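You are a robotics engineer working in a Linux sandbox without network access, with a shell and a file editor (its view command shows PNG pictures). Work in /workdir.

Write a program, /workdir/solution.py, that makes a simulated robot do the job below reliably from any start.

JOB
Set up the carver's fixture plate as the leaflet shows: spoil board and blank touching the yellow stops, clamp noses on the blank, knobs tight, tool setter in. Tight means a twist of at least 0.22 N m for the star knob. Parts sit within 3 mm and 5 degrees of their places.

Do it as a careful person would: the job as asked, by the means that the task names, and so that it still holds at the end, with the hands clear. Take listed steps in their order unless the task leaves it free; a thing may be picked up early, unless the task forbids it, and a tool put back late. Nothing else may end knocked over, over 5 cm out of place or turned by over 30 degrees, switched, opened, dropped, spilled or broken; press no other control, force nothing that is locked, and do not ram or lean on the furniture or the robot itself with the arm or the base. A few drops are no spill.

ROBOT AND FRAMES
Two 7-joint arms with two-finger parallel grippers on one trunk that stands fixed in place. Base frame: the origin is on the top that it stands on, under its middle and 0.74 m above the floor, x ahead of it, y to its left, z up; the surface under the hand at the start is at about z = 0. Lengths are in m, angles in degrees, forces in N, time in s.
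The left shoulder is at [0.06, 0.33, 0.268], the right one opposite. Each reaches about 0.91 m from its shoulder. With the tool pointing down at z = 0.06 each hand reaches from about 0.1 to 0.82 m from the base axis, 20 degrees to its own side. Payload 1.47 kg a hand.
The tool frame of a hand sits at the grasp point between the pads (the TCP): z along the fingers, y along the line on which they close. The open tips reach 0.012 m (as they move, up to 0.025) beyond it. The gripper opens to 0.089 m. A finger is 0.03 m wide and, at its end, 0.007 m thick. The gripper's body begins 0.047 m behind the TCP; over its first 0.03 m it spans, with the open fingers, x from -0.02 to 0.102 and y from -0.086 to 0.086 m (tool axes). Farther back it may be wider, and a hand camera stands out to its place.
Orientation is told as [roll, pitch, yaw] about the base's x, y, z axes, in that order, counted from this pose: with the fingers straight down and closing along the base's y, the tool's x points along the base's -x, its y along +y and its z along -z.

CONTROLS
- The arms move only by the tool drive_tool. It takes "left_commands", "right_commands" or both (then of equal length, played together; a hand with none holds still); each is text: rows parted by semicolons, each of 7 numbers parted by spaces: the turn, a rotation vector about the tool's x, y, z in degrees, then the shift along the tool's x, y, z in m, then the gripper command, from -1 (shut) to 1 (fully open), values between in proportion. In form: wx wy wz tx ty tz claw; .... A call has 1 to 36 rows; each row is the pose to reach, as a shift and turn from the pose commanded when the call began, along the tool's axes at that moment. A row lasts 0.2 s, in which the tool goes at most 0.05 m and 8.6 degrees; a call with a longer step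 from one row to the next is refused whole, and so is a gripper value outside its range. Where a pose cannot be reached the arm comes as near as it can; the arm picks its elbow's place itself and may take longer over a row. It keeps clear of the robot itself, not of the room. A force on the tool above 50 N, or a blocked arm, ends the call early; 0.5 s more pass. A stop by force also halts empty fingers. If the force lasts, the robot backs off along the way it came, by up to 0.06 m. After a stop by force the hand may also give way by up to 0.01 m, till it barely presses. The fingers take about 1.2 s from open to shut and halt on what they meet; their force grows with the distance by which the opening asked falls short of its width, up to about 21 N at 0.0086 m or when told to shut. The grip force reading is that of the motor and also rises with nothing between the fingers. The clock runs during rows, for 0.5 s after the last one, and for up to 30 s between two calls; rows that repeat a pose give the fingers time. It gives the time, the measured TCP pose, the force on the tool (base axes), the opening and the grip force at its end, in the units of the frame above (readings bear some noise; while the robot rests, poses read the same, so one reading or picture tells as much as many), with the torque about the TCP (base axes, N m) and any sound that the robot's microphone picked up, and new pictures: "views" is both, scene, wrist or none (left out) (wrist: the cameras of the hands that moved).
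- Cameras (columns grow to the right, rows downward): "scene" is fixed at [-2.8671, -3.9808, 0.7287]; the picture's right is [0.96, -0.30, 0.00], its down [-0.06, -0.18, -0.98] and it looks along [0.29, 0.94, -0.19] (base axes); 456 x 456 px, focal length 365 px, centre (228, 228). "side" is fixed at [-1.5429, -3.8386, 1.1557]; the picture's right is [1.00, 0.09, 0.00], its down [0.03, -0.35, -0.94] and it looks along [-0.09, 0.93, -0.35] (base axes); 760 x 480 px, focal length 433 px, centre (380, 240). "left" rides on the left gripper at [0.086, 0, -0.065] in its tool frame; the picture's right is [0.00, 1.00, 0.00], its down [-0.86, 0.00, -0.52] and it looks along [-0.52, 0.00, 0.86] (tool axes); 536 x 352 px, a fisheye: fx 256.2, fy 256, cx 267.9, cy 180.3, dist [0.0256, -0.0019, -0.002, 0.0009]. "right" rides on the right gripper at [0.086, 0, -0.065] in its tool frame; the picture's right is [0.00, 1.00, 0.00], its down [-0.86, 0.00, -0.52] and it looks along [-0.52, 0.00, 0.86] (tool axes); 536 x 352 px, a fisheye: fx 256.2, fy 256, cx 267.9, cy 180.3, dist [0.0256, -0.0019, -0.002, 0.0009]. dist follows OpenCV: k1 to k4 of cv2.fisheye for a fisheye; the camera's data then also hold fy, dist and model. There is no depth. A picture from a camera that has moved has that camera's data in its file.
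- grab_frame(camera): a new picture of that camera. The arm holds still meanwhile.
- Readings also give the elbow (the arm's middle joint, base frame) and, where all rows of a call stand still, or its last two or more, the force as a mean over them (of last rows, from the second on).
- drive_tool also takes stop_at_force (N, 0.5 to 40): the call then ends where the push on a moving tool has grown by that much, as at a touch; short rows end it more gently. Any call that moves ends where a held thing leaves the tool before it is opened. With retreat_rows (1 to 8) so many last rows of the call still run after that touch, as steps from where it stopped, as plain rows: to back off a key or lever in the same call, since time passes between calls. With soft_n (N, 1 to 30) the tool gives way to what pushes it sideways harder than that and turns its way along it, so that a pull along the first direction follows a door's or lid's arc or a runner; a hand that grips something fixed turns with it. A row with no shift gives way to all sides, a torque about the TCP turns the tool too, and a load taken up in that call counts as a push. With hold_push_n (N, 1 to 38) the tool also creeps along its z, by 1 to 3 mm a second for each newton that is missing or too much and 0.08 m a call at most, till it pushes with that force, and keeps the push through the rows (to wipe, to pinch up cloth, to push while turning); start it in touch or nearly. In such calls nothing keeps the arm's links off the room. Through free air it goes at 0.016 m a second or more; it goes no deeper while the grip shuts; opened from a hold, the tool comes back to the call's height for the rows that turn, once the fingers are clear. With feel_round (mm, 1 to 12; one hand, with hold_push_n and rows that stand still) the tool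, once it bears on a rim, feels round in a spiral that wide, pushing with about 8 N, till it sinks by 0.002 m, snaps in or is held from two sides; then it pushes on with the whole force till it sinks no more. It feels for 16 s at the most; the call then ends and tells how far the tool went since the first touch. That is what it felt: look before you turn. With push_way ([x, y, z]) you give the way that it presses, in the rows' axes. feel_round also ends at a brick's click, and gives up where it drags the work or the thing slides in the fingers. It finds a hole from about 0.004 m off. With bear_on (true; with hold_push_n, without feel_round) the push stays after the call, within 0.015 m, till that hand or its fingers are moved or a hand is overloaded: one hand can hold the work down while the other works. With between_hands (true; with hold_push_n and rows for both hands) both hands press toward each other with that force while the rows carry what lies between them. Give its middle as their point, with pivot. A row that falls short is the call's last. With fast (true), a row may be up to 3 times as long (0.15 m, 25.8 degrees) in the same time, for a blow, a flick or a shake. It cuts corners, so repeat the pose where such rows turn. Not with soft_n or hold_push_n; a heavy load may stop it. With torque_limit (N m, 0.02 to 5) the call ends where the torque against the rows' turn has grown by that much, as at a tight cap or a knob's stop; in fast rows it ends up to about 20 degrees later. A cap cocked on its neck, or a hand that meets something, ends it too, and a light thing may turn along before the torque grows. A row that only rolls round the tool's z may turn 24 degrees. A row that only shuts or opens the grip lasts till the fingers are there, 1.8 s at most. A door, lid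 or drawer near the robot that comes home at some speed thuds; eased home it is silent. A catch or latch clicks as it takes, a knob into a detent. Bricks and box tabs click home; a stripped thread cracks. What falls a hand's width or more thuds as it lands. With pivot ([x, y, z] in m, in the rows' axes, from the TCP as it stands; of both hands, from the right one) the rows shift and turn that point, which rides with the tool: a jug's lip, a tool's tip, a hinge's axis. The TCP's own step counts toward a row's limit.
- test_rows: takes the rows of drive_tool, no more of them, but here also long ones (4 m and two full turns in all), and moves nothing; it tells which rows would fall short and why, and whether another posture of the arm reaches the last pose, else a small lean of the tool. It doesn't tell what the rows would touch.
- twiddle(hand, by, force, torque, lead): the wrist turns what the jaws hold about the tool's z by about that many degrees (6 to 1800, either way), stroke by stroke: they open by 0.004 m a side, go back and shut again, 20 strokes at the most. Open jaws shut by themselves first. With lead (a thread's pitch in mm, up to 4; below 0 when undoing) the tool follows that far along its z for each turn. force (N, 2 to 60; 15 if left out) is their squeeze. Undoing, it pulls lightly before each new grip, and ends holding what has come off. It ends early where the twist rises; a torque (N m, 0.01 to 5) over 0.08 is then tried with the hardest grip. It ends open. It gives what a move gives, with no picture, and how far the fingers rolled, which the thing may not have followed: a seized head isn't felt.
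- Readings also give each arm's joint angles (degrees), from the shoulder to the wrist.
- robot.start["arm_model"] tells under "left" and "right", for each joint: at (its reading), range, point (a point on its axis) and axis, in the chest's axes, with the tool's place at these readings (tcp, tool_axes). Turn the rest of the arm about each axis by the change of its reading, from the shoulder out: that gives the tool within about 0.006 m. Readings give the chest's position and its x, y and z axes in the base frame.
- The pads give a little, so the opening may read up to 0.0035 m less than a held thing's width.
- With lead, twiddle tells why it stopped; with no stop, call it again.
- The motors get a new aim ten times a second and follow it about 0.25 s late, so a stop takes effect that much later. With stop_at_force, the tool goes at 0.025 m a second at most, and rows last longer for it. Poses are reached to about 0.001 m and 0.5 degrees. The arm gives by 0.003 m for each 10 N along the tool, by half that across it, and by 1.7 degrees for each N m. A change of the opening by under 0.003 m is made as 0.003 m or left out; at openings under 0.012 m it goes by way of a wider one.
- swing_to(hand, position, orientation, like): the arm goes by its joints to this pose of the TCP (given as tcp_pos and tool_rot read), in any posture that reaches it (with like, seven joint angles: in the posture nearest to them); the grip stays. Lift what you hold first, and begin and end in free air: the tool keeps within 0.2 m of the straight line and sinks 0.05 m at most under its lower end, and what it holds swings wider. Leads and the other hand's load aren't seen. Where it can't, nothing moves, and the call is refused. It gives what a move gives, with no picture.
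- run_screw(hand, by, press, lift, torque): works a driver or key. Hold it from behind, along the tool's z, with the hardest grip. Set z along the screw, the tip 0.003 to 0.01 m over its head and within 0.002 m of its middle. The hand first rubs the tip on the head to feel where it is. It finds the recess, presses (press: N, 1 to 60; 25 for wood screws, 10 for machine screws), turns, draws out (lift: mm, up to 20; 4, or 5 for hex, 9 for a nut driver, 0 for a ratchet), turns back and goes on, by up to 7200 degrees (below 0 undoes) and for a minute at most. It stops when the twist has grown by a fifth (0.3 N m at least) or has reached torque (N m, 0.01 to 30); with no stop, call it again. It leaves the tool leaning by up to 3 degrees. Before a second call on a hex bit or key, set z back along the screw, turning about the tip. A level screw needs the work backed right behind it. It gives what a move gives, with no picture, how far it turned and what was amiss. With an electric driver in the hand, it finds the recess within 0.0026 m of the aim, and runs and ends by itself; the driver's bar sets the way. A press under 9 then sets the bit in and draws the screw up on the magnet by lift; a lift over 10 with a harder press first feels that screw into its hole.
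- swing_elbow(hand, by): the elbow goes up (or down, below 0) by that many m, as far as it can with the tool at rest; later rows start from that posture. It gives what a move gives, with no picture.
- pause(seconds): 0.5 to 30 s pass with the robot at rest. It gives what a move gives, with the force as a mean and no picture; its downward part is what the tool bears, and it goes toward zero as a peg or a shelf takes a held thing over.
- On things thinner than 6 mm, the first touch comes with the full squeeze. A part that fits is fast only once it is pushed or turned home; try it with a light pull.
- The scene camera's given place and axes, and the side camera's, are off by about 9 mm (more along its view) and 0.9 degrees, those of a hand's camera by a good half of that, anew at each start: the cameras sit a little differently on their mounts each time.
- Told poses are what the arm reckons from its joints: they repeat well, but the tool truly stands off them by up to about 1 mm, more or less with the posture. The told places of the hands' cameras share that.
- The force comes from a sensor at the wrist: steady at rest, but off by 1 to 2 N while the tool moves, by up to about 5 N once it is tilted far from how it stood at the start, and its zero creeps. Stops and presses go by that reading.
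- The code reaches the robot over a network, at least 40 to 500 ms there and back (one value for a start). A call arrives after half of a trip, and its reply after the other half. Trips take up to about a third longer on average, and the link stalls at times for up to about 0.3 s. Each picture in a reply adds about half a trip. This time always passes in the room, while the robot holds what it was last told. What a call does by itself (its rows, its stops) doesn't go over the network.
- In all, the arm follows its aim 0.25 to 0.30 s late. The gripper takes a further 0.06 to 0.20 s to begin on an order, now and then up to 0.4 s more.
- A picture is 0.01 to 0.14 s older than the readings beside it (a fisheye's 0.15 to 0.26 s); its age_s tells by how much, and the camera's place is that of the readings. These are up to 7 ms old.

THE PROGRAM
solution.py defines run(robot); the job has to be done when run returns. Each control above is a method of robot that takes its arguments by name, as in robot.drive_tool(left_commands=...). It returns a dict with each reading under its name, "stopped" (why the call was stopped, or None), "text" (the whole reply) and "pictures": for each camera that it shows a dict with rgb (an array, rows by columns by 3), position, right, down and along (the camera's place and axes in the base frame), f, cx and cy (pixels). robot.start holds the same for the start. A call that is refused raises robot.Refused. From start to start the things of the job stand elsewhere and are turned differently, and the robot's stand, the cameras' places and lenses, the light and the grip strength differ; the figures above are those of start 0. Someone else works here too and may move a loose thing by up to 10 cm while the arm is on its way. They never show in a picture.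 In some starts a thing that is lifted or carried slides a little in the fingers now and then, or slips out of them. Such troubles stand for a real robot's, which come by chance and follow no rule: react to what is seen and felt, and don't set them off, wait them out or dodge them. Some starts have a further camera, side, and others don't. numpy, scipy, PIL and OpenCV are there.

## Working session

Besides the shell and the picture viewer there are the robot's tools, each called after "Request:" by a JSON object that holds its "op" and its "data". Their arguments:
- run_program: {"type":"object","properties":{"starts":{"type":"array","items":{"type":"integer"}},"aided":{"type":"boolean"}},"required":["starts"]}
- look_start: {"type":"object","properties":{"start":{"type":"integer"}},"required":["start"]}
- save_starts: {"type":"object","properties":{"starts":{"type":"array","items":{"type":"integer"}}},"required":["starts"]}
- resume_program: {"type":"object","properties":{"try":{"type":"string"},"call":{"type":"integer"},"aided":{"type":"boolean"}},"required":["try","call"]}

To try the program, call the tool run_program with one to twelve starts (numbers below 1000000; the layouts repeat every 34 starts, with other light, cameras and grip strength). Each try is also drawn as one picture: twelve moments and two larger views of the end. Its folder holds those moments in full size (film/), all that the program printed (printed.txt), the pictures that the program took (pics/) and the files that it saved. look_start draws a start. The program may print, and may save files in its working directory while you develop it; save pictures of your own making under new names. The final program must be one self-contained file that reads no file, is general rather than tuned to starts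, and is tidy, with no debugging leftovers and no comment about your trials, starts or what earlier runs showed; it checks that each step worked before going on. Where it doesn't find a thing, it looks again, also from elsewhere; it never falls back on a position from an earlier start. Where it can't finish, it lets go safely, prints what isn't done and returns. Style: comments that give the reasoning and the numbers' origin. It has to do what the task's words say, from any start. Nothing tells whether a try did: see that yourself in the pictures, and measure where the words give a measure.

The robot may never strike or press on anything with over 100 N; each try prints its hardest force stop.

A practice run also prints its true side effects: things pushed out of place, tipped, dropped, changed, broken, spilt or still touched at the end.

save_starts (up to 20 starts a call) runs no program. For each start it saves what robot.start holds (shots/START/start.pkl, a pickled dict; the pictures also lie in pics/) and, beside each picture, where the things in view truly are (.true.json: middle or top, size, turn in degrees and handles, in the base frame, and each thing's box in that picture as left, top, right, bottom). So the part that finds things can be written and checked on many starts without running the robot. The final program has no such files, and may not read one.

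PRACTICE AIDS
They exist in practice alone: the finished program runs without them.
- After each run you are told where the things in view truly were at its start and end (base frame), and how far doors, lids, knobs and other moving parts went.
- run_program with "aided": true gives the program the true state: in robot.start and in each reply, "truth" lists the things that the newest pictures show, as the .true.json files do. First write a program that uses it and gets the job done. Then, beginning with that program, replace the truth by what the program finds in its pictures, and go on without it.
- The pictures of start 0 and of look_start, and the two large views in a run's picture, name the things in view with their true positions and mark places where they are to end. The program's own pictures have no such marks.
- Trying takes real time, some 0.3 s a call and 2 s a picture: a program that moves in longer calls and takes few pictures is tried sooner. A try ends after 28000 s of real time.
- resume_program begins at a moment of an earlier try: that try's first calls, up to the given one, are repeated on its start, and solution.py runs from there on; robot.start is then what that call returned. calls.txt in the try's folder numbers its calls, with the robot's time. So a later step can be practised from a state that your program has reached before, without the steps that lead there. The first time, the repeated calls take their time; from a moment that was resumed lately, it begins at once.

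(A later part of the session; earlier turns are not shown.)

```bash
cd /workdir && ls -la && cat build.sh && wc -l src/* && cat src/a_parts.py
```

```text
total 236
drwxr-xr-x  9 agent agent  4096 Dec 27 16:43 .
drwxr-xr-x 22 root  root   4096 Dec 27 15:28 ..
drwxr-xr-x  2 agent agent  4096 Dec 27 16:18 __pycache__
-rw-r--r--  1 agent agent   500 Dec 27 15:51 ba.pkl
-rw-r--r--  1 agent agent   559 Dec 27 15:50 ba.py
-rw-r--r--  1 agent agent  2487 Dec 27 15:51 ba2.py
-rw-r--r--  1 agent agent  1705 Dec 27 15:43 base.py
-rwxr-xr-x  1 agent agent   329 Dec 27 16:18 build.sh
-rw-r--r--  1 agent agent   896 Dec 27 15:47 cam.py
-rw-r--r--  1 agent agent  1442 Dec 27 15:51 col.py
-rw-r--r--  1 agent agent  5127 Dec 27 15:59 dims.py
-rw-r--r--  1 agent agent   643 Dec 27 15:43 e1.py
-rw-r--r--  1 agent agent  1185 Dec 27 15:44 e2.py
-rw-r--r--  1 agent agent  2439 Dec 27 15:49 e3.py
-rw-r--r--  1 agent agent  2625 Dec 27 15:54 e4.py
-rw-r--r--  1 agent agent  1477 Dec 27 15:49 kin.py
-rw-r--r--  1 agent agent  1341 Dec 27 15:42 lay.py
-rw-r--r--  1 agent agent  5315 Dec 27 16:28 lib.py
-rw-r--r--  1 agent agent  2158 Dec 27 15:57 m6.py
-rw-r--r--  1 agent agent   422 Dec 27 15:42 mont.py
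-rw-r--r--  1 agent agent   490 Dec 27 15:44 mp.py
drwxr-xr-x  2 agent agent  4096 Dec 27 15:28 pics
drwxr-xr-x  9 agent agent  4096 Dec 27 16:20 runs
drwxr-xr-x 36 agent agent  4096 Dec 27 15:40 shots
-rw-r--r--  1 agent agent 64718 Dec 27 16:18 solution.py
drwxr-xr-x  2 agent agent  4096 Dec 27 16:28 src
drwxr-xr-x  3 agent agent  4096 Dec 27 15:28 start0
-rw-r--r--  1 agent agent   749 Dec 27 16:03 t1.py
-rw-r--r--  1 agent agent   994 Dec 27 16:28 t10.py
-rw-r--r--  1 agent agent  1159 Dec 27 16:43 t11.py
-rw-r--r--  1 agent agent  1127 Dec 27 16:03 t2.py
-rw-r--r--  1 agent agent  1047 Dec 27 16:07 t3.py
-rw-r--r--  1 agent agent   865 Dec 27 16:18 t4.py
-rw-r--r--  1 agent agent   286 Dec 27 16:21 t5.py
-rw-r--r--  1 agent agent   901 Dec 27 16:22 t6.py
-rw-r--r--  1 agent agent   479 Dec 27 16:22 t7.py
-rw-r--r--  1 agent agent   912 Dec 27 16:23 t8.py
-rw-r--r--  1 agent agent  1164 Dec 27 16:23 t9.py
drwxr-xr-x  2 agent agent  4096 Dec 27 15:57 v
-rw-r--r--  1 agent agent  1112 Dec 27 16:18 x_survey.py
-rw-r--r--  1 agent agent   196 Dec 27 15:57 xl.pkl
#!/bin/bash
# ./build.sh [final | experiment.py]
cd /workdir
join() { for f in "$@"; do cat $f; echo; echo; done | sed -e :a -e '/^\n*$/{$d;N;ba' -e '}'; }
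if [ "$1" = final ]; then join src/[a-z]_*.py > solution.py; else join src/[a-z]_*.py $1 src/dev.py > solution.py; fi
python3 -m py_compile solution.py && wc -l solution.py
  258 src/a_parts.py
  505 src/b_vision.py
  344 src/c_motion.py
  238 src/d_bench.py
   33 src/dev.py
  122 src/e_plans.py
  250 src/f_job.py
 1750 total
"""Set up the carver's fixture plate in the leaflet's order.

Stops, spoil board, blank, heel posts, clamps, knobs and tool setter are found with the hand
cameras by fitting their outlines, carried by whichever arm has room, and seated by touch.
Lengths are in m and angles in degrees unless a name says otherwise; poses are 4 x 4 matrices.
"""
import collections
import functools
import itertools

import cv2
import numpy as np
from numpy.linalg import inv, norm
from scipy.optimize import least_squares
from scipy.sparse.csgraph import dijkstra
from scipy.spatial import ConvexHull
from scipy.spatial.distance import cdist
from scipy.spatial.transform import Rotation

# ------------------------------------------------------------------------------------ geometry

X, Y, Z = np.eye(3)


class Trouble(Exception):
    """A step did not work out; the message says why."""


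def pose(rotation=np.eye(3), position=(0, 0, 0)):
    T = np.eye(4)
    T[:3, :3], T[:3, 3] = rotation, position
    return T


def shift(position):
    return pose(position=position)


def turn(axis, degrees):
    return pose(Rotation.from_rotvec(np.multiply(axis, degrees), degrees=True).as_matrix())


def apply(T, points):
    return np.asarray(points) @ T[:3, :3].T + T[:3, 3]


def unit(v):
    return v / (norm(v, axis=-1, keepdims=True) + 1e-12)


def angle(u, v):
    return np.degrees(np.arccos(np.clip(unit(u) @ unit(v), -1, 1)))


def rotation_between(A, B):
    """Rotation vector (radians, base axes) that takes pose A's axes to pose B's."""
    return Rotation.from_matrix(B[:3, :3] @ A[:3, :3].T).as_rotvec()


def blend(A, B, share):
    R = Rotation.from_rotvec(share * rotation_between(A, B)).as_matrix() @ A[:3, :3]
    return pose(R, A[:3, 3] + share * (B[:3, 3] - A[:3, 3]))


def ramp(value, low, high):
    return np.clip((value - low) / (high - low), 0, 1)


def disc(radius):
    return cv2.getStructuringElement(cv2.MORPH_ELLIPSE, (2 * radius + 1,) * 2)


def lathe(*profile):
    """Corners of a convex turned body, from (radius, height) pairs."""
    a = np.radians(np.arange(0, 360, 15))
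    return np.vstack([np.c_[r * np.cos(a), r * np.sin(a), np.full(len(a), z)] for r, z in profile])


def box(low, high):
    return np.array(list(itertools.product(*zip(low, high))))


def slab(length, width, height):
    return box((-length / 2, -width / 2, 0), (length / 2, width / 2, height))


def beyond(corners, points):
    """How far points lie outside a convex body as seen from above, below zero inside."""
    sides = ConvexHull(corners[:, :2]).equations
    return (points[..., :2] @ sides[:, :2].T + sides[:, 2]).max(-1)


def skin(pieces, spacing=0.004):
    """Points that cover the surfaces of convex pieces, for clearance checks."""
    points = []
    for piece in pieces:
        for a, b, c in piece[ConvexHull(piece).simplices]:
            n = int(max(norm(b - a), norm(c - a), norm(c - b)) / spacing) + 1
            i, j = np.triu_indices(n + 1)
            points.append(a + np.outer(i / n, b - a) + np.outer((j - i) / n, c - a))
    points = np.vstack(points)
    return points[np.unique(np.round(points / spacing * 1.3), axis=0, return_index=True)[1]]


# ------------------------------------------------------------------------------- the kit's parts
# All sizes are those of the kit, measured from close views with a calibrated hand camera.
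# A part's frame has its origin in the middle of its underside and z up as it is fitted.

class Shape:
    """A kind of part.

    pieces: convex bodies in its colour; marks: (corners, facing) of patches in another colour;
    rests: (turn, yaws, rarity) for each way it can lie on a level top;
    pinches: (closing axis, width, point to hold, how far the tips may pass below that point);
    spin: the turn about z after which it looks the same again.
    """

    def __init__(self, name, pieces, rests, pinches=(), spin=360, marks=(), count=1):
        self.name, self.pieces, self.rests, self.pinches = name, pieces, rests, pinches
        self.spin, self.marks, self.count = spin, marks, count
        self.corners = np.vstack(list(pieces) + [corners for corners, _ in marks])
        self.height = self.corners[:, 2].max()
        self.middle = Z * self.height / 2
        self.radius = norm(self.corners - self.middle, axis=1).max()
        self.skin = skin(pieces)

    def resting(self, turned, xy, level):
        """The pose with the given turn, its middle over xy and its lowest point on level."""
        low = apply(turned, self.corners)[:, 2].min()
        return shift([*(np.asarray(xy[:2]) - apply(turned, self.middle)[:2]), level - low]) @ turned


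UPRIGHT, UPSIDE_DOWN, ON_SIDE, ON_END = np.eye(4), turn(X, 180), turn(X, 90), turn(Y, -90)
ROUND = 15
ROUND_RESTS = [(UPRIGHT, [0], 0), (ON_END, range(0, 360, 20), 0.03), (UPSIDE_DOWN, [0], 0.1)]
FLAT_RESTS = [(UPRIGHT, range(0, 180, 10), 0)]
SPIGOT = 0.013


def pin_shape(name, radius, height):
    """The tips end 6 mm above the head's shoulder, and so above the plate."""
    pieces = [lathe((0.0033, 0), (0.0045, 0.002), (0.0045, SPIGOT)), lathe((radius, SPIGOT), (radius, height))]
    return Shape(name, pieces, ROUND_RESTS, [(Y, 2 * radius, 0.029 * Z, 0.01)], ROUND, count=3)


def board_shape(name, thickness):
    """Held 23 mm off the middle, the fingers come down between the studs and the stops."""
    pinches = [(Y, 0.056, np.array([x, 0, thickness / 2]), 0.003) for x in (0, -0.023, 0.023)]
    return Shape(name, [slab(0.18, 0.056, thickness)], FLAT_RESTS, pinches, 180)


STOP = pin_shape("yellow stop", 0.008, 0.036)
POST = pin_shape("red heel post", 0.011, 0.041)
SPOIL = board_shape("spoil board", 0.010)
BLANK = board_shape("blank", 0.018)
BLOCK = Shape("post block", [slab(0.17, 0.096, 0.02)], FLAT_RESTS)

# The clamp's x points to its bevelled nose; the hole lies off the middle, toward the nose.
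CLAMP_HOLE = np.array([0.009, 0, 0])
CLAMP = Shape(
    "strap clamp",
    [np.array([(x, y, z) for y in (-0.012, 0.012)
               for x, z in ((0.041, 0), (0.041, 0.003), (0.028, 0.01), (-0.041, 0.01), (-0.041, 0))])],
    [(UPRIGHT, range(0, 360, 12), 0), (ON_END, range(0, 360, 30), 0.1), (UPSIDE_DOWN, range(0, 360, 12), 0.12),
     (ON_SIDE, range(0, 360, 12), 0.2), (inv(ON_SIDE), range(0, 360, 12), 0.2)],
    [(axis, width, np.array([x, 0, 0.005]), 0.003) for x in (0.009, -0.008, 0.021) for axis, width in ((Y, 0.024), (Z, 0.01))],
    marks=[(lathe((0.0045, 0.01)) + CLAMP_HOLE, Z), (lathe((0.0045, 0)) + CLAMP_HOLE, -Z)], count=3)

# Six lobes round a core, on a brass hub. The first lobe lies on x, so pads along y meet two each.
KNOB = Shape(
    "star knob",
    [lathe((0.0145, 0.011), (0.0145, 0.023))]
    + [apply(turn(Z, a), lathe((0.005, 0.011), (0.005, 0.023))[::2] + 0.0125 * X) for a in range(0, 360, 60)],
    [(UPRIGHT, range(0, 60, 15), 0), (ON_SIDE, range(0, 360, 30), 0.1), (UPSIDE_DOWN, range(0, 60, 15), 0.12)],
    [(Y, 0.032, 0.017 * Z, 0.008)], 60, [(lathe((0.008, 0), (0.008, 0.011)), -Z)], count=3)

SETTER = Shape("tool setter", [lathe((0.016, 0), (0.016, 0.027))],
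               [(UPRIGHT, [0], 0), (ON_END, range(0, 360, 20), 0.1), (UPSIDE_DOWN, [0], 0.2)],
               [(Y, 0.032, 0.02 * Z, 0.007)], ROUND, [(lathe((0.0095, 0.027), (0.0095, 0.031)), Z)])

PINS, BOARDS, WOODS = (STOP, POST), (SPOIL, BLANK), (SPOIL, BLANK, BLOCK)
COLOURS = [(STOP,), (POST,), WOODS, (CLAMP,), (KNOB,), (SETTER,)]
SHAPES = sum(COLOURS, ())

# The plate's frame has its origin on the top face, under the blank's middle, with x toward the
# leaflet and y toward the end stop, as the leaflet's view from above has it.
PLATE_TOP = 0.018
PLATE_BODY = box((-0.11, -0.145, -PLATE_TOP), (0.11, 0.145, 0))
STOP_HOLES = [(0, 0.0982), (0.0362, 0.05), (0.0362, -0.05)]
POST_HOLES = [(0.088, 0), (-0.088, 0.048), (-0.088, -0.048)]
POCKET = (0.07, -0.108)
STUDS = [(0.05, 0), (-0.05, 0.048), (-0.05, -0.048)]
STUD_HEIGHT = 0.045
STUD_BODIES = [lathe((0.004, 0), (0.004, STUD_HEIGHT)) + (*xy, 0) for xy in STUDS]
PLAIN_HOLES = [(0.088, 0.1), (0.088, 0.05), (0.088, -0.05), (-0.04, 0.125), (-0.04, -0.125),
               (-0.088, 0.1), (-0.088, 0), (-0.088, -0.1)]
# Circles to sight on: (middle, outer radius, the part whose colour it has or None for a dark hole).
RINGS = ([(xy, 0.012, STOP) for xy in STOP_HOLES] + [(xy, 0.012, POST) for xy in POST_HOLES]
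         + [(POCKET, 0.0233, SETTER)])
CIRCLES = RINGS + [(xy, 0.0049, None) for xy in PLAIN_HOLES]

# The leaflet leans back on a stand; its frame has its origin in the middle of its foot.
LEAFLET_BODY = np.array([(x, y, z) for y in (-0.21, 0.21) for x, z in ((0, 0), (0.193, 0.265), (0.193, 0))])
LEAFLET_FACES = np.vstack([np.unique(ConvexHull(LEAFLET_BODY).equations.round(6), axis=0), (0, 0, 1, -0.265)])

# The robot's own uprights as (radius, top): the mast with its foot, and the column under a shoulder.
MAST = [(0.025, 2.0), (0.072, 0.115)]
COLUMN = (0.068, 0.33)

# ------------------------------------------------------------------------------------- the hand

FULL_OPENING = 0.089
PAD_HALF_WIDTH = 0.016
NO_LOAD = np.zeros((0, 3))
# The tool's axes at zero roll, pitch and yaw, and the camera's nominal mount, both as specified.
TOOL_DOWN = pose(np.diag([-1.0, 1, -1]))
CAMERA_MOUNT = pose(np.array([Y, unit(np.array([-0.856, 0, -0.517])), unit(np.array([-0.517, 0, 0.856]))]).T,
                    (0.086, 0, -0.065))


def tip_reach(opening):
    """How far the tips stand beyond the TCP: they swing on links of 55 mm (from touching a top)."""
    return np.sqrt(0.055 ** 2 - ((opening - 0.017) / 2) ** 2) - 0.0296


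def hand_boxes(opening):
    """The gripper as (low, high) boxes in its tool frame, sized from the other hand's pictures."""
    w, tip = opening / 2, tip_reach(opening)
    finger = [((-PAD_HALF_WIDTH, w, tip - 0.04), (PAD_HALF_WIDTH, w + 0.007, tip)),
              ((-0.009, w, tip - 0.042), (0.009, w + 0.0135, tip - 0.007)),
              ((-0.015, w - 0.004, tip - 0.058), (0.015, w + 0.025, tip - 0.04)),
              ((-0.015, 0.02, tip - 0.1), (0.015, min(w + 0.05, 0.087), tip - 0.058))]
    mirrored = [((a[0], -b[1], a[2]), (b[0], -a[1], b[2])) for a, b in finger]
    body = [((-0.024, -0.054, -0.08), (0.034, 0.054, -0.047)),
            ((-0.036, -0.054, -0.17), (0.038, 0.054, -0.08)),
            ((-0.057, -0.02, -0.125), (-0.03, 0.02, -0.078)),
            ((0.035, -0.01, -0.127), (0.08, 0.01, -0.088)),
            ((0.074, -0.016, -0.1), (0.11, 0.016, -0.062)),
            ((-0.046, -0.046, -0.29), (0.046, 0.046, -0.17))]
    return np.array(finger + mirrored + body)


def hand_corners(opening):
    return np.vstack([box(low, high) for low, high in hand_boxes(opening)])


@functools.cache
def hand_skin(*openings):
    """Points all over the hand, with its fingers at each of the openings."""
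    fingers = [box(*size) for opening in openings for size in hand_boxes(opening)[:8]]
    return np.vstack([skin(fingers, 0.004), skin([box(*size) for size in hand_boxes(0)[8:]], 0.009),
                      *(hand_corners(opening) for opening in openings)])


def tool_pose(position, yaw, pitch=0):
    return shift(position) @ turn(Z, yaw) @ turn(Y, pitch) @ TOOL_DOWN
```

```bash
cd /workdir && cat src/c_motion.py
```

```text
# --------------------------------------------------------------------------------------- moving

# Apart from the leaflet, the highest thing is a knob set on its stud's tip, at 0.086 m.
CLUTTER = 0.09
HOVER = CLUTTER + 0.015
# Air to leave round the arm's links; the walls and the leaflet are placed to about 0.01 m.
AIR = 0.012
# Joint travel left unused: near the last joint's limit drive_tool swings the elbow out instead.
JOINT_RESERVE = np.radians([(8, 8), (8, 8), (8, 8), (18, 12), (6, 6), (8, 35), (22, 22)])
# An idle arm waits folded high over its own shoulder, where the other can pass under it.
REST = np.radians([0, -30, 0, 70, 0, 125, 0])
# A joint's weight in the length of a way: the first ones move the most.
JOINT_WEIGHTS = np.array([1, 1, 0.8, 0.8, 0.5, 0.5, 0.3])
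# The links as pairs of balls: (from joint, to joint, share of the way, joint along whose axis the
# two lie apart, their distance from the middle, radius). The first three make the upper arm.
LINK_BALLS = [(1, 2, 0, 1, 0.06, 0.065), (1, 2, 0.35, 1, 0.04, 0.06), (1, 2, 0.7, 1, 0.005, 0.055),
              (2, 3, 0, 3, 0.02, 0.055), (3, 4, 0, 3, 0.05, 0.06), (3, 4, 0.25, 3, 0.04, 0.06),
              (3, 4, 0.5, 3, 0.01, 0.06), (3, 4, 0.75, 5, 0.03, 0.055), (3, 4, 1, 5, 0.03, 0.055)]
LINKS = 2 * len(LINK_BALLS)
UPPER_ARM = 6


def hand_balls(opening):
    """The gripper, its camera and the last link as (x, y, z, radius) in the tool frame."""
    w, tip = opening / 2, tip_reach(opening)
    pairs = [(0, w + 0.005, tip - 0.014, 0.019), (0, w + 0.012, tip - 0.046, 0.022),
             (0, min(w + 0.022, 0.06), tip - 0.08, 0.03), (0.003, 0.028, -0.075, 0.037), (0, 0.022, -0.122, 0.045)]
    single = [(0, 0, -0.175, 0.052), (0, 0, -0.245, 0.058), (-0.04, 0, -0.1, 0.03),
              (0.058, 0, -0.107, 0.026), (0.092, 0, -0.081, 0.029)]
    return np.array(pairs + [(x, -y, z, r) for x, y, z, r in pairs] + single)


def pillar_gap(points, xy, radius, top):
    beside, above = norm(points[..., :2] - xy, axis=-1) - radius, points[..., 2] - top
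    return np.where((beside > 0) & (above > 0), np.hypot(beside, above), np.maximum(beside, above))


def carry(tools, points):
    """Points of the tool frame in the base frame, for each of many tool poses."""
    return points @ tools[:, :3, :3].transpose(0, 2, 1) + tools[:, None, :3, 3]


class Room:
    """What the arms keep clear of. The bench stands in a corner, with walls left and ahead.

    Until they are seen, the walls count as close and the leaflet as standing anywhere.
    """

    def __init__(self):
        self.left, self.front, self.right = 0.48, 0.66, None
        self.leaflet = None

    @property
    def floor(self):
        return LEAFLET_BODY[:, 2].max() + 0.01 if self.leaflet is None else CLUTTER

    def gap(self, points):
        gaps = [self.left - points[..., 1], self.front - points[..., 0]]
        gaps += [pillar_gap(points, (0, 0), *size) for size in MAST]
        if self.leaflet is not None:
            local = apply(inv(self.leaflet), points)
            gaps.append((local @ LEAFLET_FACES[:, :3].T + LEAFLET_FACES[:, 3]).max(-1))
        return np.min(gaps, 0)


class Chain:
    """An arm's kinematics, for many postures (radians) at once."""

    def __init__(self, start, side):
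        model = start["arm_model"][side]
        chest = pose(Rotation.from_matrix(np.transpose(start["chest axes"])).as_matrix(), start["chest position"])
        self.told = np.radians(model["at"])
        self.limits = np.radians(model["range"]) + JOINT_RESERVE * (1, -1)
        self.points = apply(chest, model["point"])
        self.axes = unit(np.array(model["axis"]) @ chest[:3, :3].T)
        self.tool = chest @ pose(Rotation.from_matrix(np.transpose(model["tool_axes"])).as_matrix(), model["tcp"])
        self.shoulder = self.points[0]

    def forward(self, q):
        """The tool poses, and a point on and the direction of each joint's axis."""
        R, t = np.tile(np.eye(3), (len(q), 1, 1)), np.zeros((len(q), 3))
        points, axes = [], []
        for point, axis, change in zip(self.points, self.axes, (q - self.told).T[..., None, None]):
            points.append(R @ point + t)
            axes.append(R @ axis)
            K = np.cross(np.eye(3), axis)
            R = R @ (np.eye(3) + np.sin(change) * K + (1 - np.cos(change)) * (K @ K))
            t = points[-1] - R @ point
        moved = np.tile(np.eye(4), (len(q), 1, 1))
        moved[:, :3, :3], moved[:, :3, 3] = R, t
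        return moved @ self.tool, np.stack(points, 1), np.stack(axes, 1)

    def solve(self, targets, q):
        """The postures nearest to q that reach the targets, as drive_tool picks them, and which do."""
        q, todo = q.copy(), np.arange(len(q))
        for _ in range(25):
            tools, points, axes = self.forward(q[todo])
            turns = Rotation.from_matrix(targets[todo, :3, :3] @ tools[:, :3, :3].transpose(0, 2, 1)).as_rotvec()
            error = np.hstack([targets[todo, :3, 3] - tools[:, :3, 3], 0.3 * turns])
            J = np.concatenate([np.cross(axes, tools[:, None, :3, 3] - points), 0.3 * axes], 2)
            step = (J @ np.linalg.solve(J.transpose(0, 2, 1) @ J + 2e-4 * np.eye(6), error[..., None]))[..., 0]
            q[todo] += step / np.maximum(1, abs(step).max(1, keepdims=True) / 0.35)
            todo = todo[abs(error).max(1) > 2e-4]
            if not len(todo):
                break
        return q, ~np.isin(np.arange(len(q)), todo)

    def postures(self, targets):
        """Several postures for each target: elbow up or swung aside, wrist plain or flipped.

        Returns them with the number of the target that each one reaches.
        """
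        starts = [(swing, wrist, bend) for swing in (0, -0.7, 0.7) for wrist, bend in ((0, 0.9), (2.4, -0.5), (-2.4, -0.5))]
        which = np.repeat(np.arange(len(targets)), len(starts))
        swing, wrist, bend = np.tile(starts, (len(targets), 1)).T
        targets = targets[which]
        ahead = targets[:, :3, 3] - 0.2 * targets[:, :3, 2] - self.shoulder
        heading = np.arctan2(ahead[:, 1], ahead[:, 0]) * np.sign(self.axes[0, 2])
        q = np.stack(np.broadcast_arrays(heading + swing, 0.3, -swing, 1.9, wrist, bend, 0.0), 1)
        tools, _, axes = self.forward(q)
        have, want = tools[:, :3, 0], targets[:, :3, 0]
        q[:, 6] = np.arctan2((np.cross(have, want) * axes[:, 6]).sum(1), (have * want).sum(1))
        q, reached = self.solve(targets, q)
        q[:, ::2] = (q[:, ::2] + np.pi) % (2 * np.pi) - np.pi
        keep = reached & self.allows(q)
        return q[keep], which[keep]

    def allows(self, q):
        return ((q > self.limits[:, 0]) & (q < self.limits[:, 1])).all(1)

    def balls(self, q, hand):
        """The tool poses, and the middles and radii of the links' balls followed by the hand's."""
        tools, points, axes = self.forward(q)
        links = [points[:, a] + share * (points[:, b] - points[:, a]) + side * offset * axes[:, c]
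                 for a, b, share, c, offset, _ in LINK_BALLS for side in (1, -1)]
        middles = np.concatenate([np.stack(links, 1), carry(tools, hand[:, :3])], 1)
        return tools, middles, np.r_[np.repeat([ball[-1] for ball in LINK_BALLS], 2), hand[:, 3]]


class Arm:
    """One arm with its hand and camera. load: the held part's corners in the tool frame."""

    def __init__(self, robot, side, room):
        self.robot, self.side, self.room = robot, side, room
        self.chain = Chain(robot.start, side)
        self.other = None
        self.mount, self.plate = CAMERA_MOUNT, None
        self.tint = bench_tint(np.asarray(robot.start["pictures"][side]["rgb"]))
        self.aim, self.load = FULL_OPENING, NO_LOAD
        self.dice = np.random.default_rng(0)
        self.read(robot.start)

    def read(self, reply):
        rotation = Rotation.from_euler("xyz", reply[self.side + "_tool_rot"], degrees=True).as_matrix()
        self.T = pose(rotation, reply[self.side + "_tcp_pos"]) @ TOOL_DOWN
        self.q = np.radians(reply[self.side + "_joint angles"])
        self.opening = reply[self.side + "_opening"]
        self.force = np.array(reply[self.side + "_force"])
        self.reply = reply

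    def call(self, control, **arguments):
        """Use one of the robot's controls; tells why it was stopped, if it was."""
        try:
            self.read(getattr(self.robot, control)(**arguments))
        except self.robot.Refused as refusal:
            raise Trouble(f"{control} was refused: {refusal}") from None
        return self.reply["stopped"]

    def drive(self, poses, views="none", **options):
        """Go through poses, one a row.

        Rows count from the measured pose, so the servo's steady error cancels out.
        """
        for first in range(0, len(poses), 36):
            rows = []
            for T in poses[first:first + 36]:
                step = inv(self.T) @ T
                rows.append([*Rotation.from_matrix(step[:3, :3]).as_rotvec(degrees=True), *step[:3, 3],
                             2 * self.aim / FULL_OPENING - 1])
            text = "; ".join(" ".join(f"{value:.5f}" for value in row) for row in rows)
            stopped = self.call("drive_tool", **{self.side + "_commands": text}, views=views, **options)
            if stopped:
                return stopped
        return None

    def move(self, target, step=0.04, **options):
        return self.drive(line(self.T, target, step), **options)

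    def set_opening(self, opening):
        self.aim = float(np.clip(opening, 0, FULL_OPENING))
        self.drive([self.T] * 2)

    def picture(self):
        """Two still rows first, because a picture is up to 0.26 s older than the readings."""
        self.drive([self.T] * 2, views="wrist")
        if self.side not in self.reply["pictures"]:
            self.call("grab_frame", camera=self.side)
        return self.view()

    def view(self):
        view = View(self.reply["pictures"][self.side], self.side, self.T, self.mount, self.tint)
        view.clear &= ~view.cover([apply(self.T, box(*size)) for size in hand_boxes(self.opening)[:9]], 2)
        return view

    def clearance(self, q, opening, load, other_q, aloft=True):
        """The least air round the arm in each posture; aloft: also under the hand and its load."""
        hand = hand_balls(opening)
        if len(load):
            # Five balls along the load's longest extent.
            middle = load.mean(0)
            along = np.linalg.svd(load - middle, full_matrices=False)[2][0]
            reach = (load - middle) @ along
            girth = norm(load - middle - np.outer(reach, along), axis=1).max()
            spots = middle + np.outer(np.linspace(-1, 1, 5) * max(abs(reach).max() - girth / 2, 0), along)
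            hand = np.vstack([hand, np.c_[spots, np.full(5, girth)]])
        tools, middles, radii = self.chain.balls(q, hand)
        _, theirs, their_radii = self.other.chain.balls(other_q[None], hand_balls(FULL_OPENING))
        moving, sizes = middles[:, 2:], radii[2:]
        gaps = [self.room.gap(moving) - sizes,
                pillar_gap(moving, self.other.chain.shoulder[:2], *COLUMN) - sizes,
                cdist(moving.reshape(-1, 3), theirs[0]).reshape(len(q), len(sizes), -1) - their_radii - sizes[:, None] - AIR,
                pillar_gap(middles[:, LINKS - 4:], self.chain.shoulder[:2], *COLUMN) - radii[LINKS - 4:],
                norm(middles[:, LINKS:, None] - middles[:, None, :UPPER_ARM], axis=3) - radii[LINKS:, None] - radii[:UPPER_ARM],
                middles[:, UPPER_ARM:LINKS, 2] - radii[UPPER_ARM:LINKS] - self.room.floor + AIR]
        if aloft:
            gaps.append(carry(tools, np.vstack([hand_corners(opening), load]))[..., 2] - self.room.floor + AIR)
        return np.min([gap.reshape(len(q), -1).min(1) for gap in gaps], 0)

    def reach(self, tools, opening, load=NO_LOAD):
        """For each tool pose, the best posture to come straight down on it from, and its cost.

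        The cost is infinite where there is none. The other arm is taken to be at rest.
        """
        tools = np.array(tools)
        best, costs = np.zeros((len(tools), 7)), np.full(len(tools), np.inf)
        lifts = np.maximum(HOVER - carry(tools, np.vstack([hand_corners(opening), load]))[..., 2].min(1), 0)
        q, which = self.chain.postures(tools)
        air = np.full(len(q), np.inf)
        for share in (0, 0.5, 1):
            if not len(q):
                return best, costs
            raised = tools[which]
            raised[:, 2, 3] += share * lifts[which]
            q, reached = self.chain.solve(raised, q)
            air = np.minimum(air, self.clearance(q, opening, load, REST, aloft=share == 1) + (share == 1) * AIR / 2)
            keep = reached & self.chain.allows(q) & (air > AIR)
            q, which, air = q[keep], which[keep], air[keep]
        # Prefer a plain posture with air round it and the last joint well inside its range.
        cost = (0.12 * norm((q - self.q) * JOINT_WEIGHTS, axis=1) + 0.2 * abs(q[:, 2]) + 0.25 * abs(q[:, 4])
                + 0.4 * ramp(abs(q[:, 6]), 2.0, 2.7) + 0.5 * ramp(q[:, 3], 0.9, 0.3) + ramp(air, 2 * AIR, AIR))
        for n in np.argsort(-cost):
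            best[which[n]], costs[which[n]] = q[n], cost[n]
        return best, costs

    def route(self, goal):
        """Postures that lead to the goal by straight joint moves, from a lazily checked road map."""
        def air(q):
            return self.clearance(q, self.opening, self.load, self.other.q)

        nodes, verdicts = np.array([self.q, goal]), {}
        needed = min(AIR, air(nodes).min() - 0.003)
        for spread in (None, 0, 0.25, 0.5, 0.9):
            if spread is not None:
                q = np.linspace(self.q, goal, 7).repeat(8, 0) + self.dice.normal(0, spread, (56, 7))
                raised = self.chain.forward(q)[0]
                raised[:, 2, 3] += np.tile(np.linspace(0.02, 0.23, 8), 7)
                q = self.chain.solve(raised, q)[0]
                nodes = np.vstack([nodes, q[self.chain.allows(q) & (air(q) > AIR)]])
            # Every further leg costs a halt; a length of zero means that there is no leg.
            lengths = cdist(nodes * JOINT_WEIGHTS, nodes * JOINT_WEIGHTS) + 0.3
            for _ in range(120):
                for leg in [leg for leg, free in verdicts.items() if not free]:
                    lengths[leg] = 0
                before = dijkstra(lengths, indices=0, return_predecessors=True)[1]
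                way = [1]
                while way[0] > 0:
                    way.insert(0, before[way[0]])
                if way[0] < 0:
                    break
                for a, b in zip(way, way[1:]):
                    if (a, b) not in verdicts:
                        steps = 3 + int(norm((nodes[a] - nodes[b]) * JOINT_WEIGHTS) / 0.04)
                        verdicts[a, b] = air(np.linspace(nodes[a], nodes[b], steps)).min() > needed
                if all(verdicts[leg] for leg in zip(way, way[1:])):
                    return nodes[way[1:]]
        raise Trouble(f"the {self.side} arm finds no free way")

    def rise(self):
        """Go straight up until the hand and its load are above everything on the bench."""
        short = HOVER - apply(self.T, np.vstack([hand_corners(self.opening), self.load]))[:, 2].min()
        return self.move(shift(short * Z) @ self.T, 0.025) if short > 0.005 else None

    def swing(self, q):
        """swing_to moves all joints evenly unless the tool strays 0.2 m or sinks 0.05 m; then halve."""
        tools = self.chain.forward(np.linspace(self.q, q, 15))[0]
        path = tools[:, :3, 3]
        if norm(path - np.linspace(path[0], path[-1], 15), axis=1).max() > 0.15 or path[:, 2].min() < path[[0, -1], 2].min() - 0.035:
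            return self.swing((self.q + q) / 2) or self.swing(q)
        angles = Rotation.from_matrix((tools[-1] @ TOOL_DOWN)[:3, :3]).as_euler("xyz", degrees=True)
        return self.call("swing_to", hand=self.side, position=path[-1].tolist(), orientation=angles.tolist(),
                         like=np.degrees(q).tolist())

    def travel(self, goal):
        """Go to a posture above the bench's clutter."""
        stopped = self.rise()
        if not stopped and abs(goal - self.q).max() > 0.01:
            for q in self.route(goal):
                stopped = stopped or self.swing(q)
        if stopped:
            raise Trouble(f"the {self.side} arm was stopped on its way: {stopped}")

    def retire(self):
        if abs(self.q - REST).max() > 0.15:
            self.travel(REST)


def line(start, end, step):
    """Poses from start to end, at most step and 7 degrees apart."""
    count = int(max(norm(end[:3, 3] - start[:3, 3]) / step, np.degrees(norm(rotation_between(start, end))) / 7)) + 1
    return [blend(start, end, (n + 1) / count) for n in range(count)]


class Relief:
    """The heights of things on the bench on a 1 mm grid, widened by each of several margins."""
    CORNER = np.array([-0.15, -0.85])
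    MARGINS = (1, 2, 3, 5, 8, 12)

    def __init__(self, bodies):
        # Heights are stored in half millimetres.
        self.height = np.zeros((1700, 1000), np.uint8)
        for corners in sorted(bodies, key=lambda corners: corners[:, 2].max()):
            rim = cv2.convexHull(np.round((corners[:, :2] - self.CORNER) * 8000).astype(np.int32))
            cv2.fillConvexPoly(self.height, rim, min(round(corners[:, 2].max() * 2000), 255), shift=3)
        self.widened = np.stack([cv2.dilate(self.height, disc(margin)) for margin in self.MARGINS], 2)

    def cells(self, points):
        cells = np.clip(np.round((points[..., :2] - self.CORNER) * 1000).astype(int), 0, (999, 1699))
        return cells[..., 1], cells[..., 0]

    def margin(self, points):
        """The widest margin (m) with which points can come straight down to where they are."""
        points = points[points[:, 2] < CLUTTER + 0.005]
        fits = (self.widened[self.cells(points)] / 2000 + 0.0008 < points[:, 2:]).all(0)
        return max(np.compress(fits, self.MARGINS), default=0) / 1000
```

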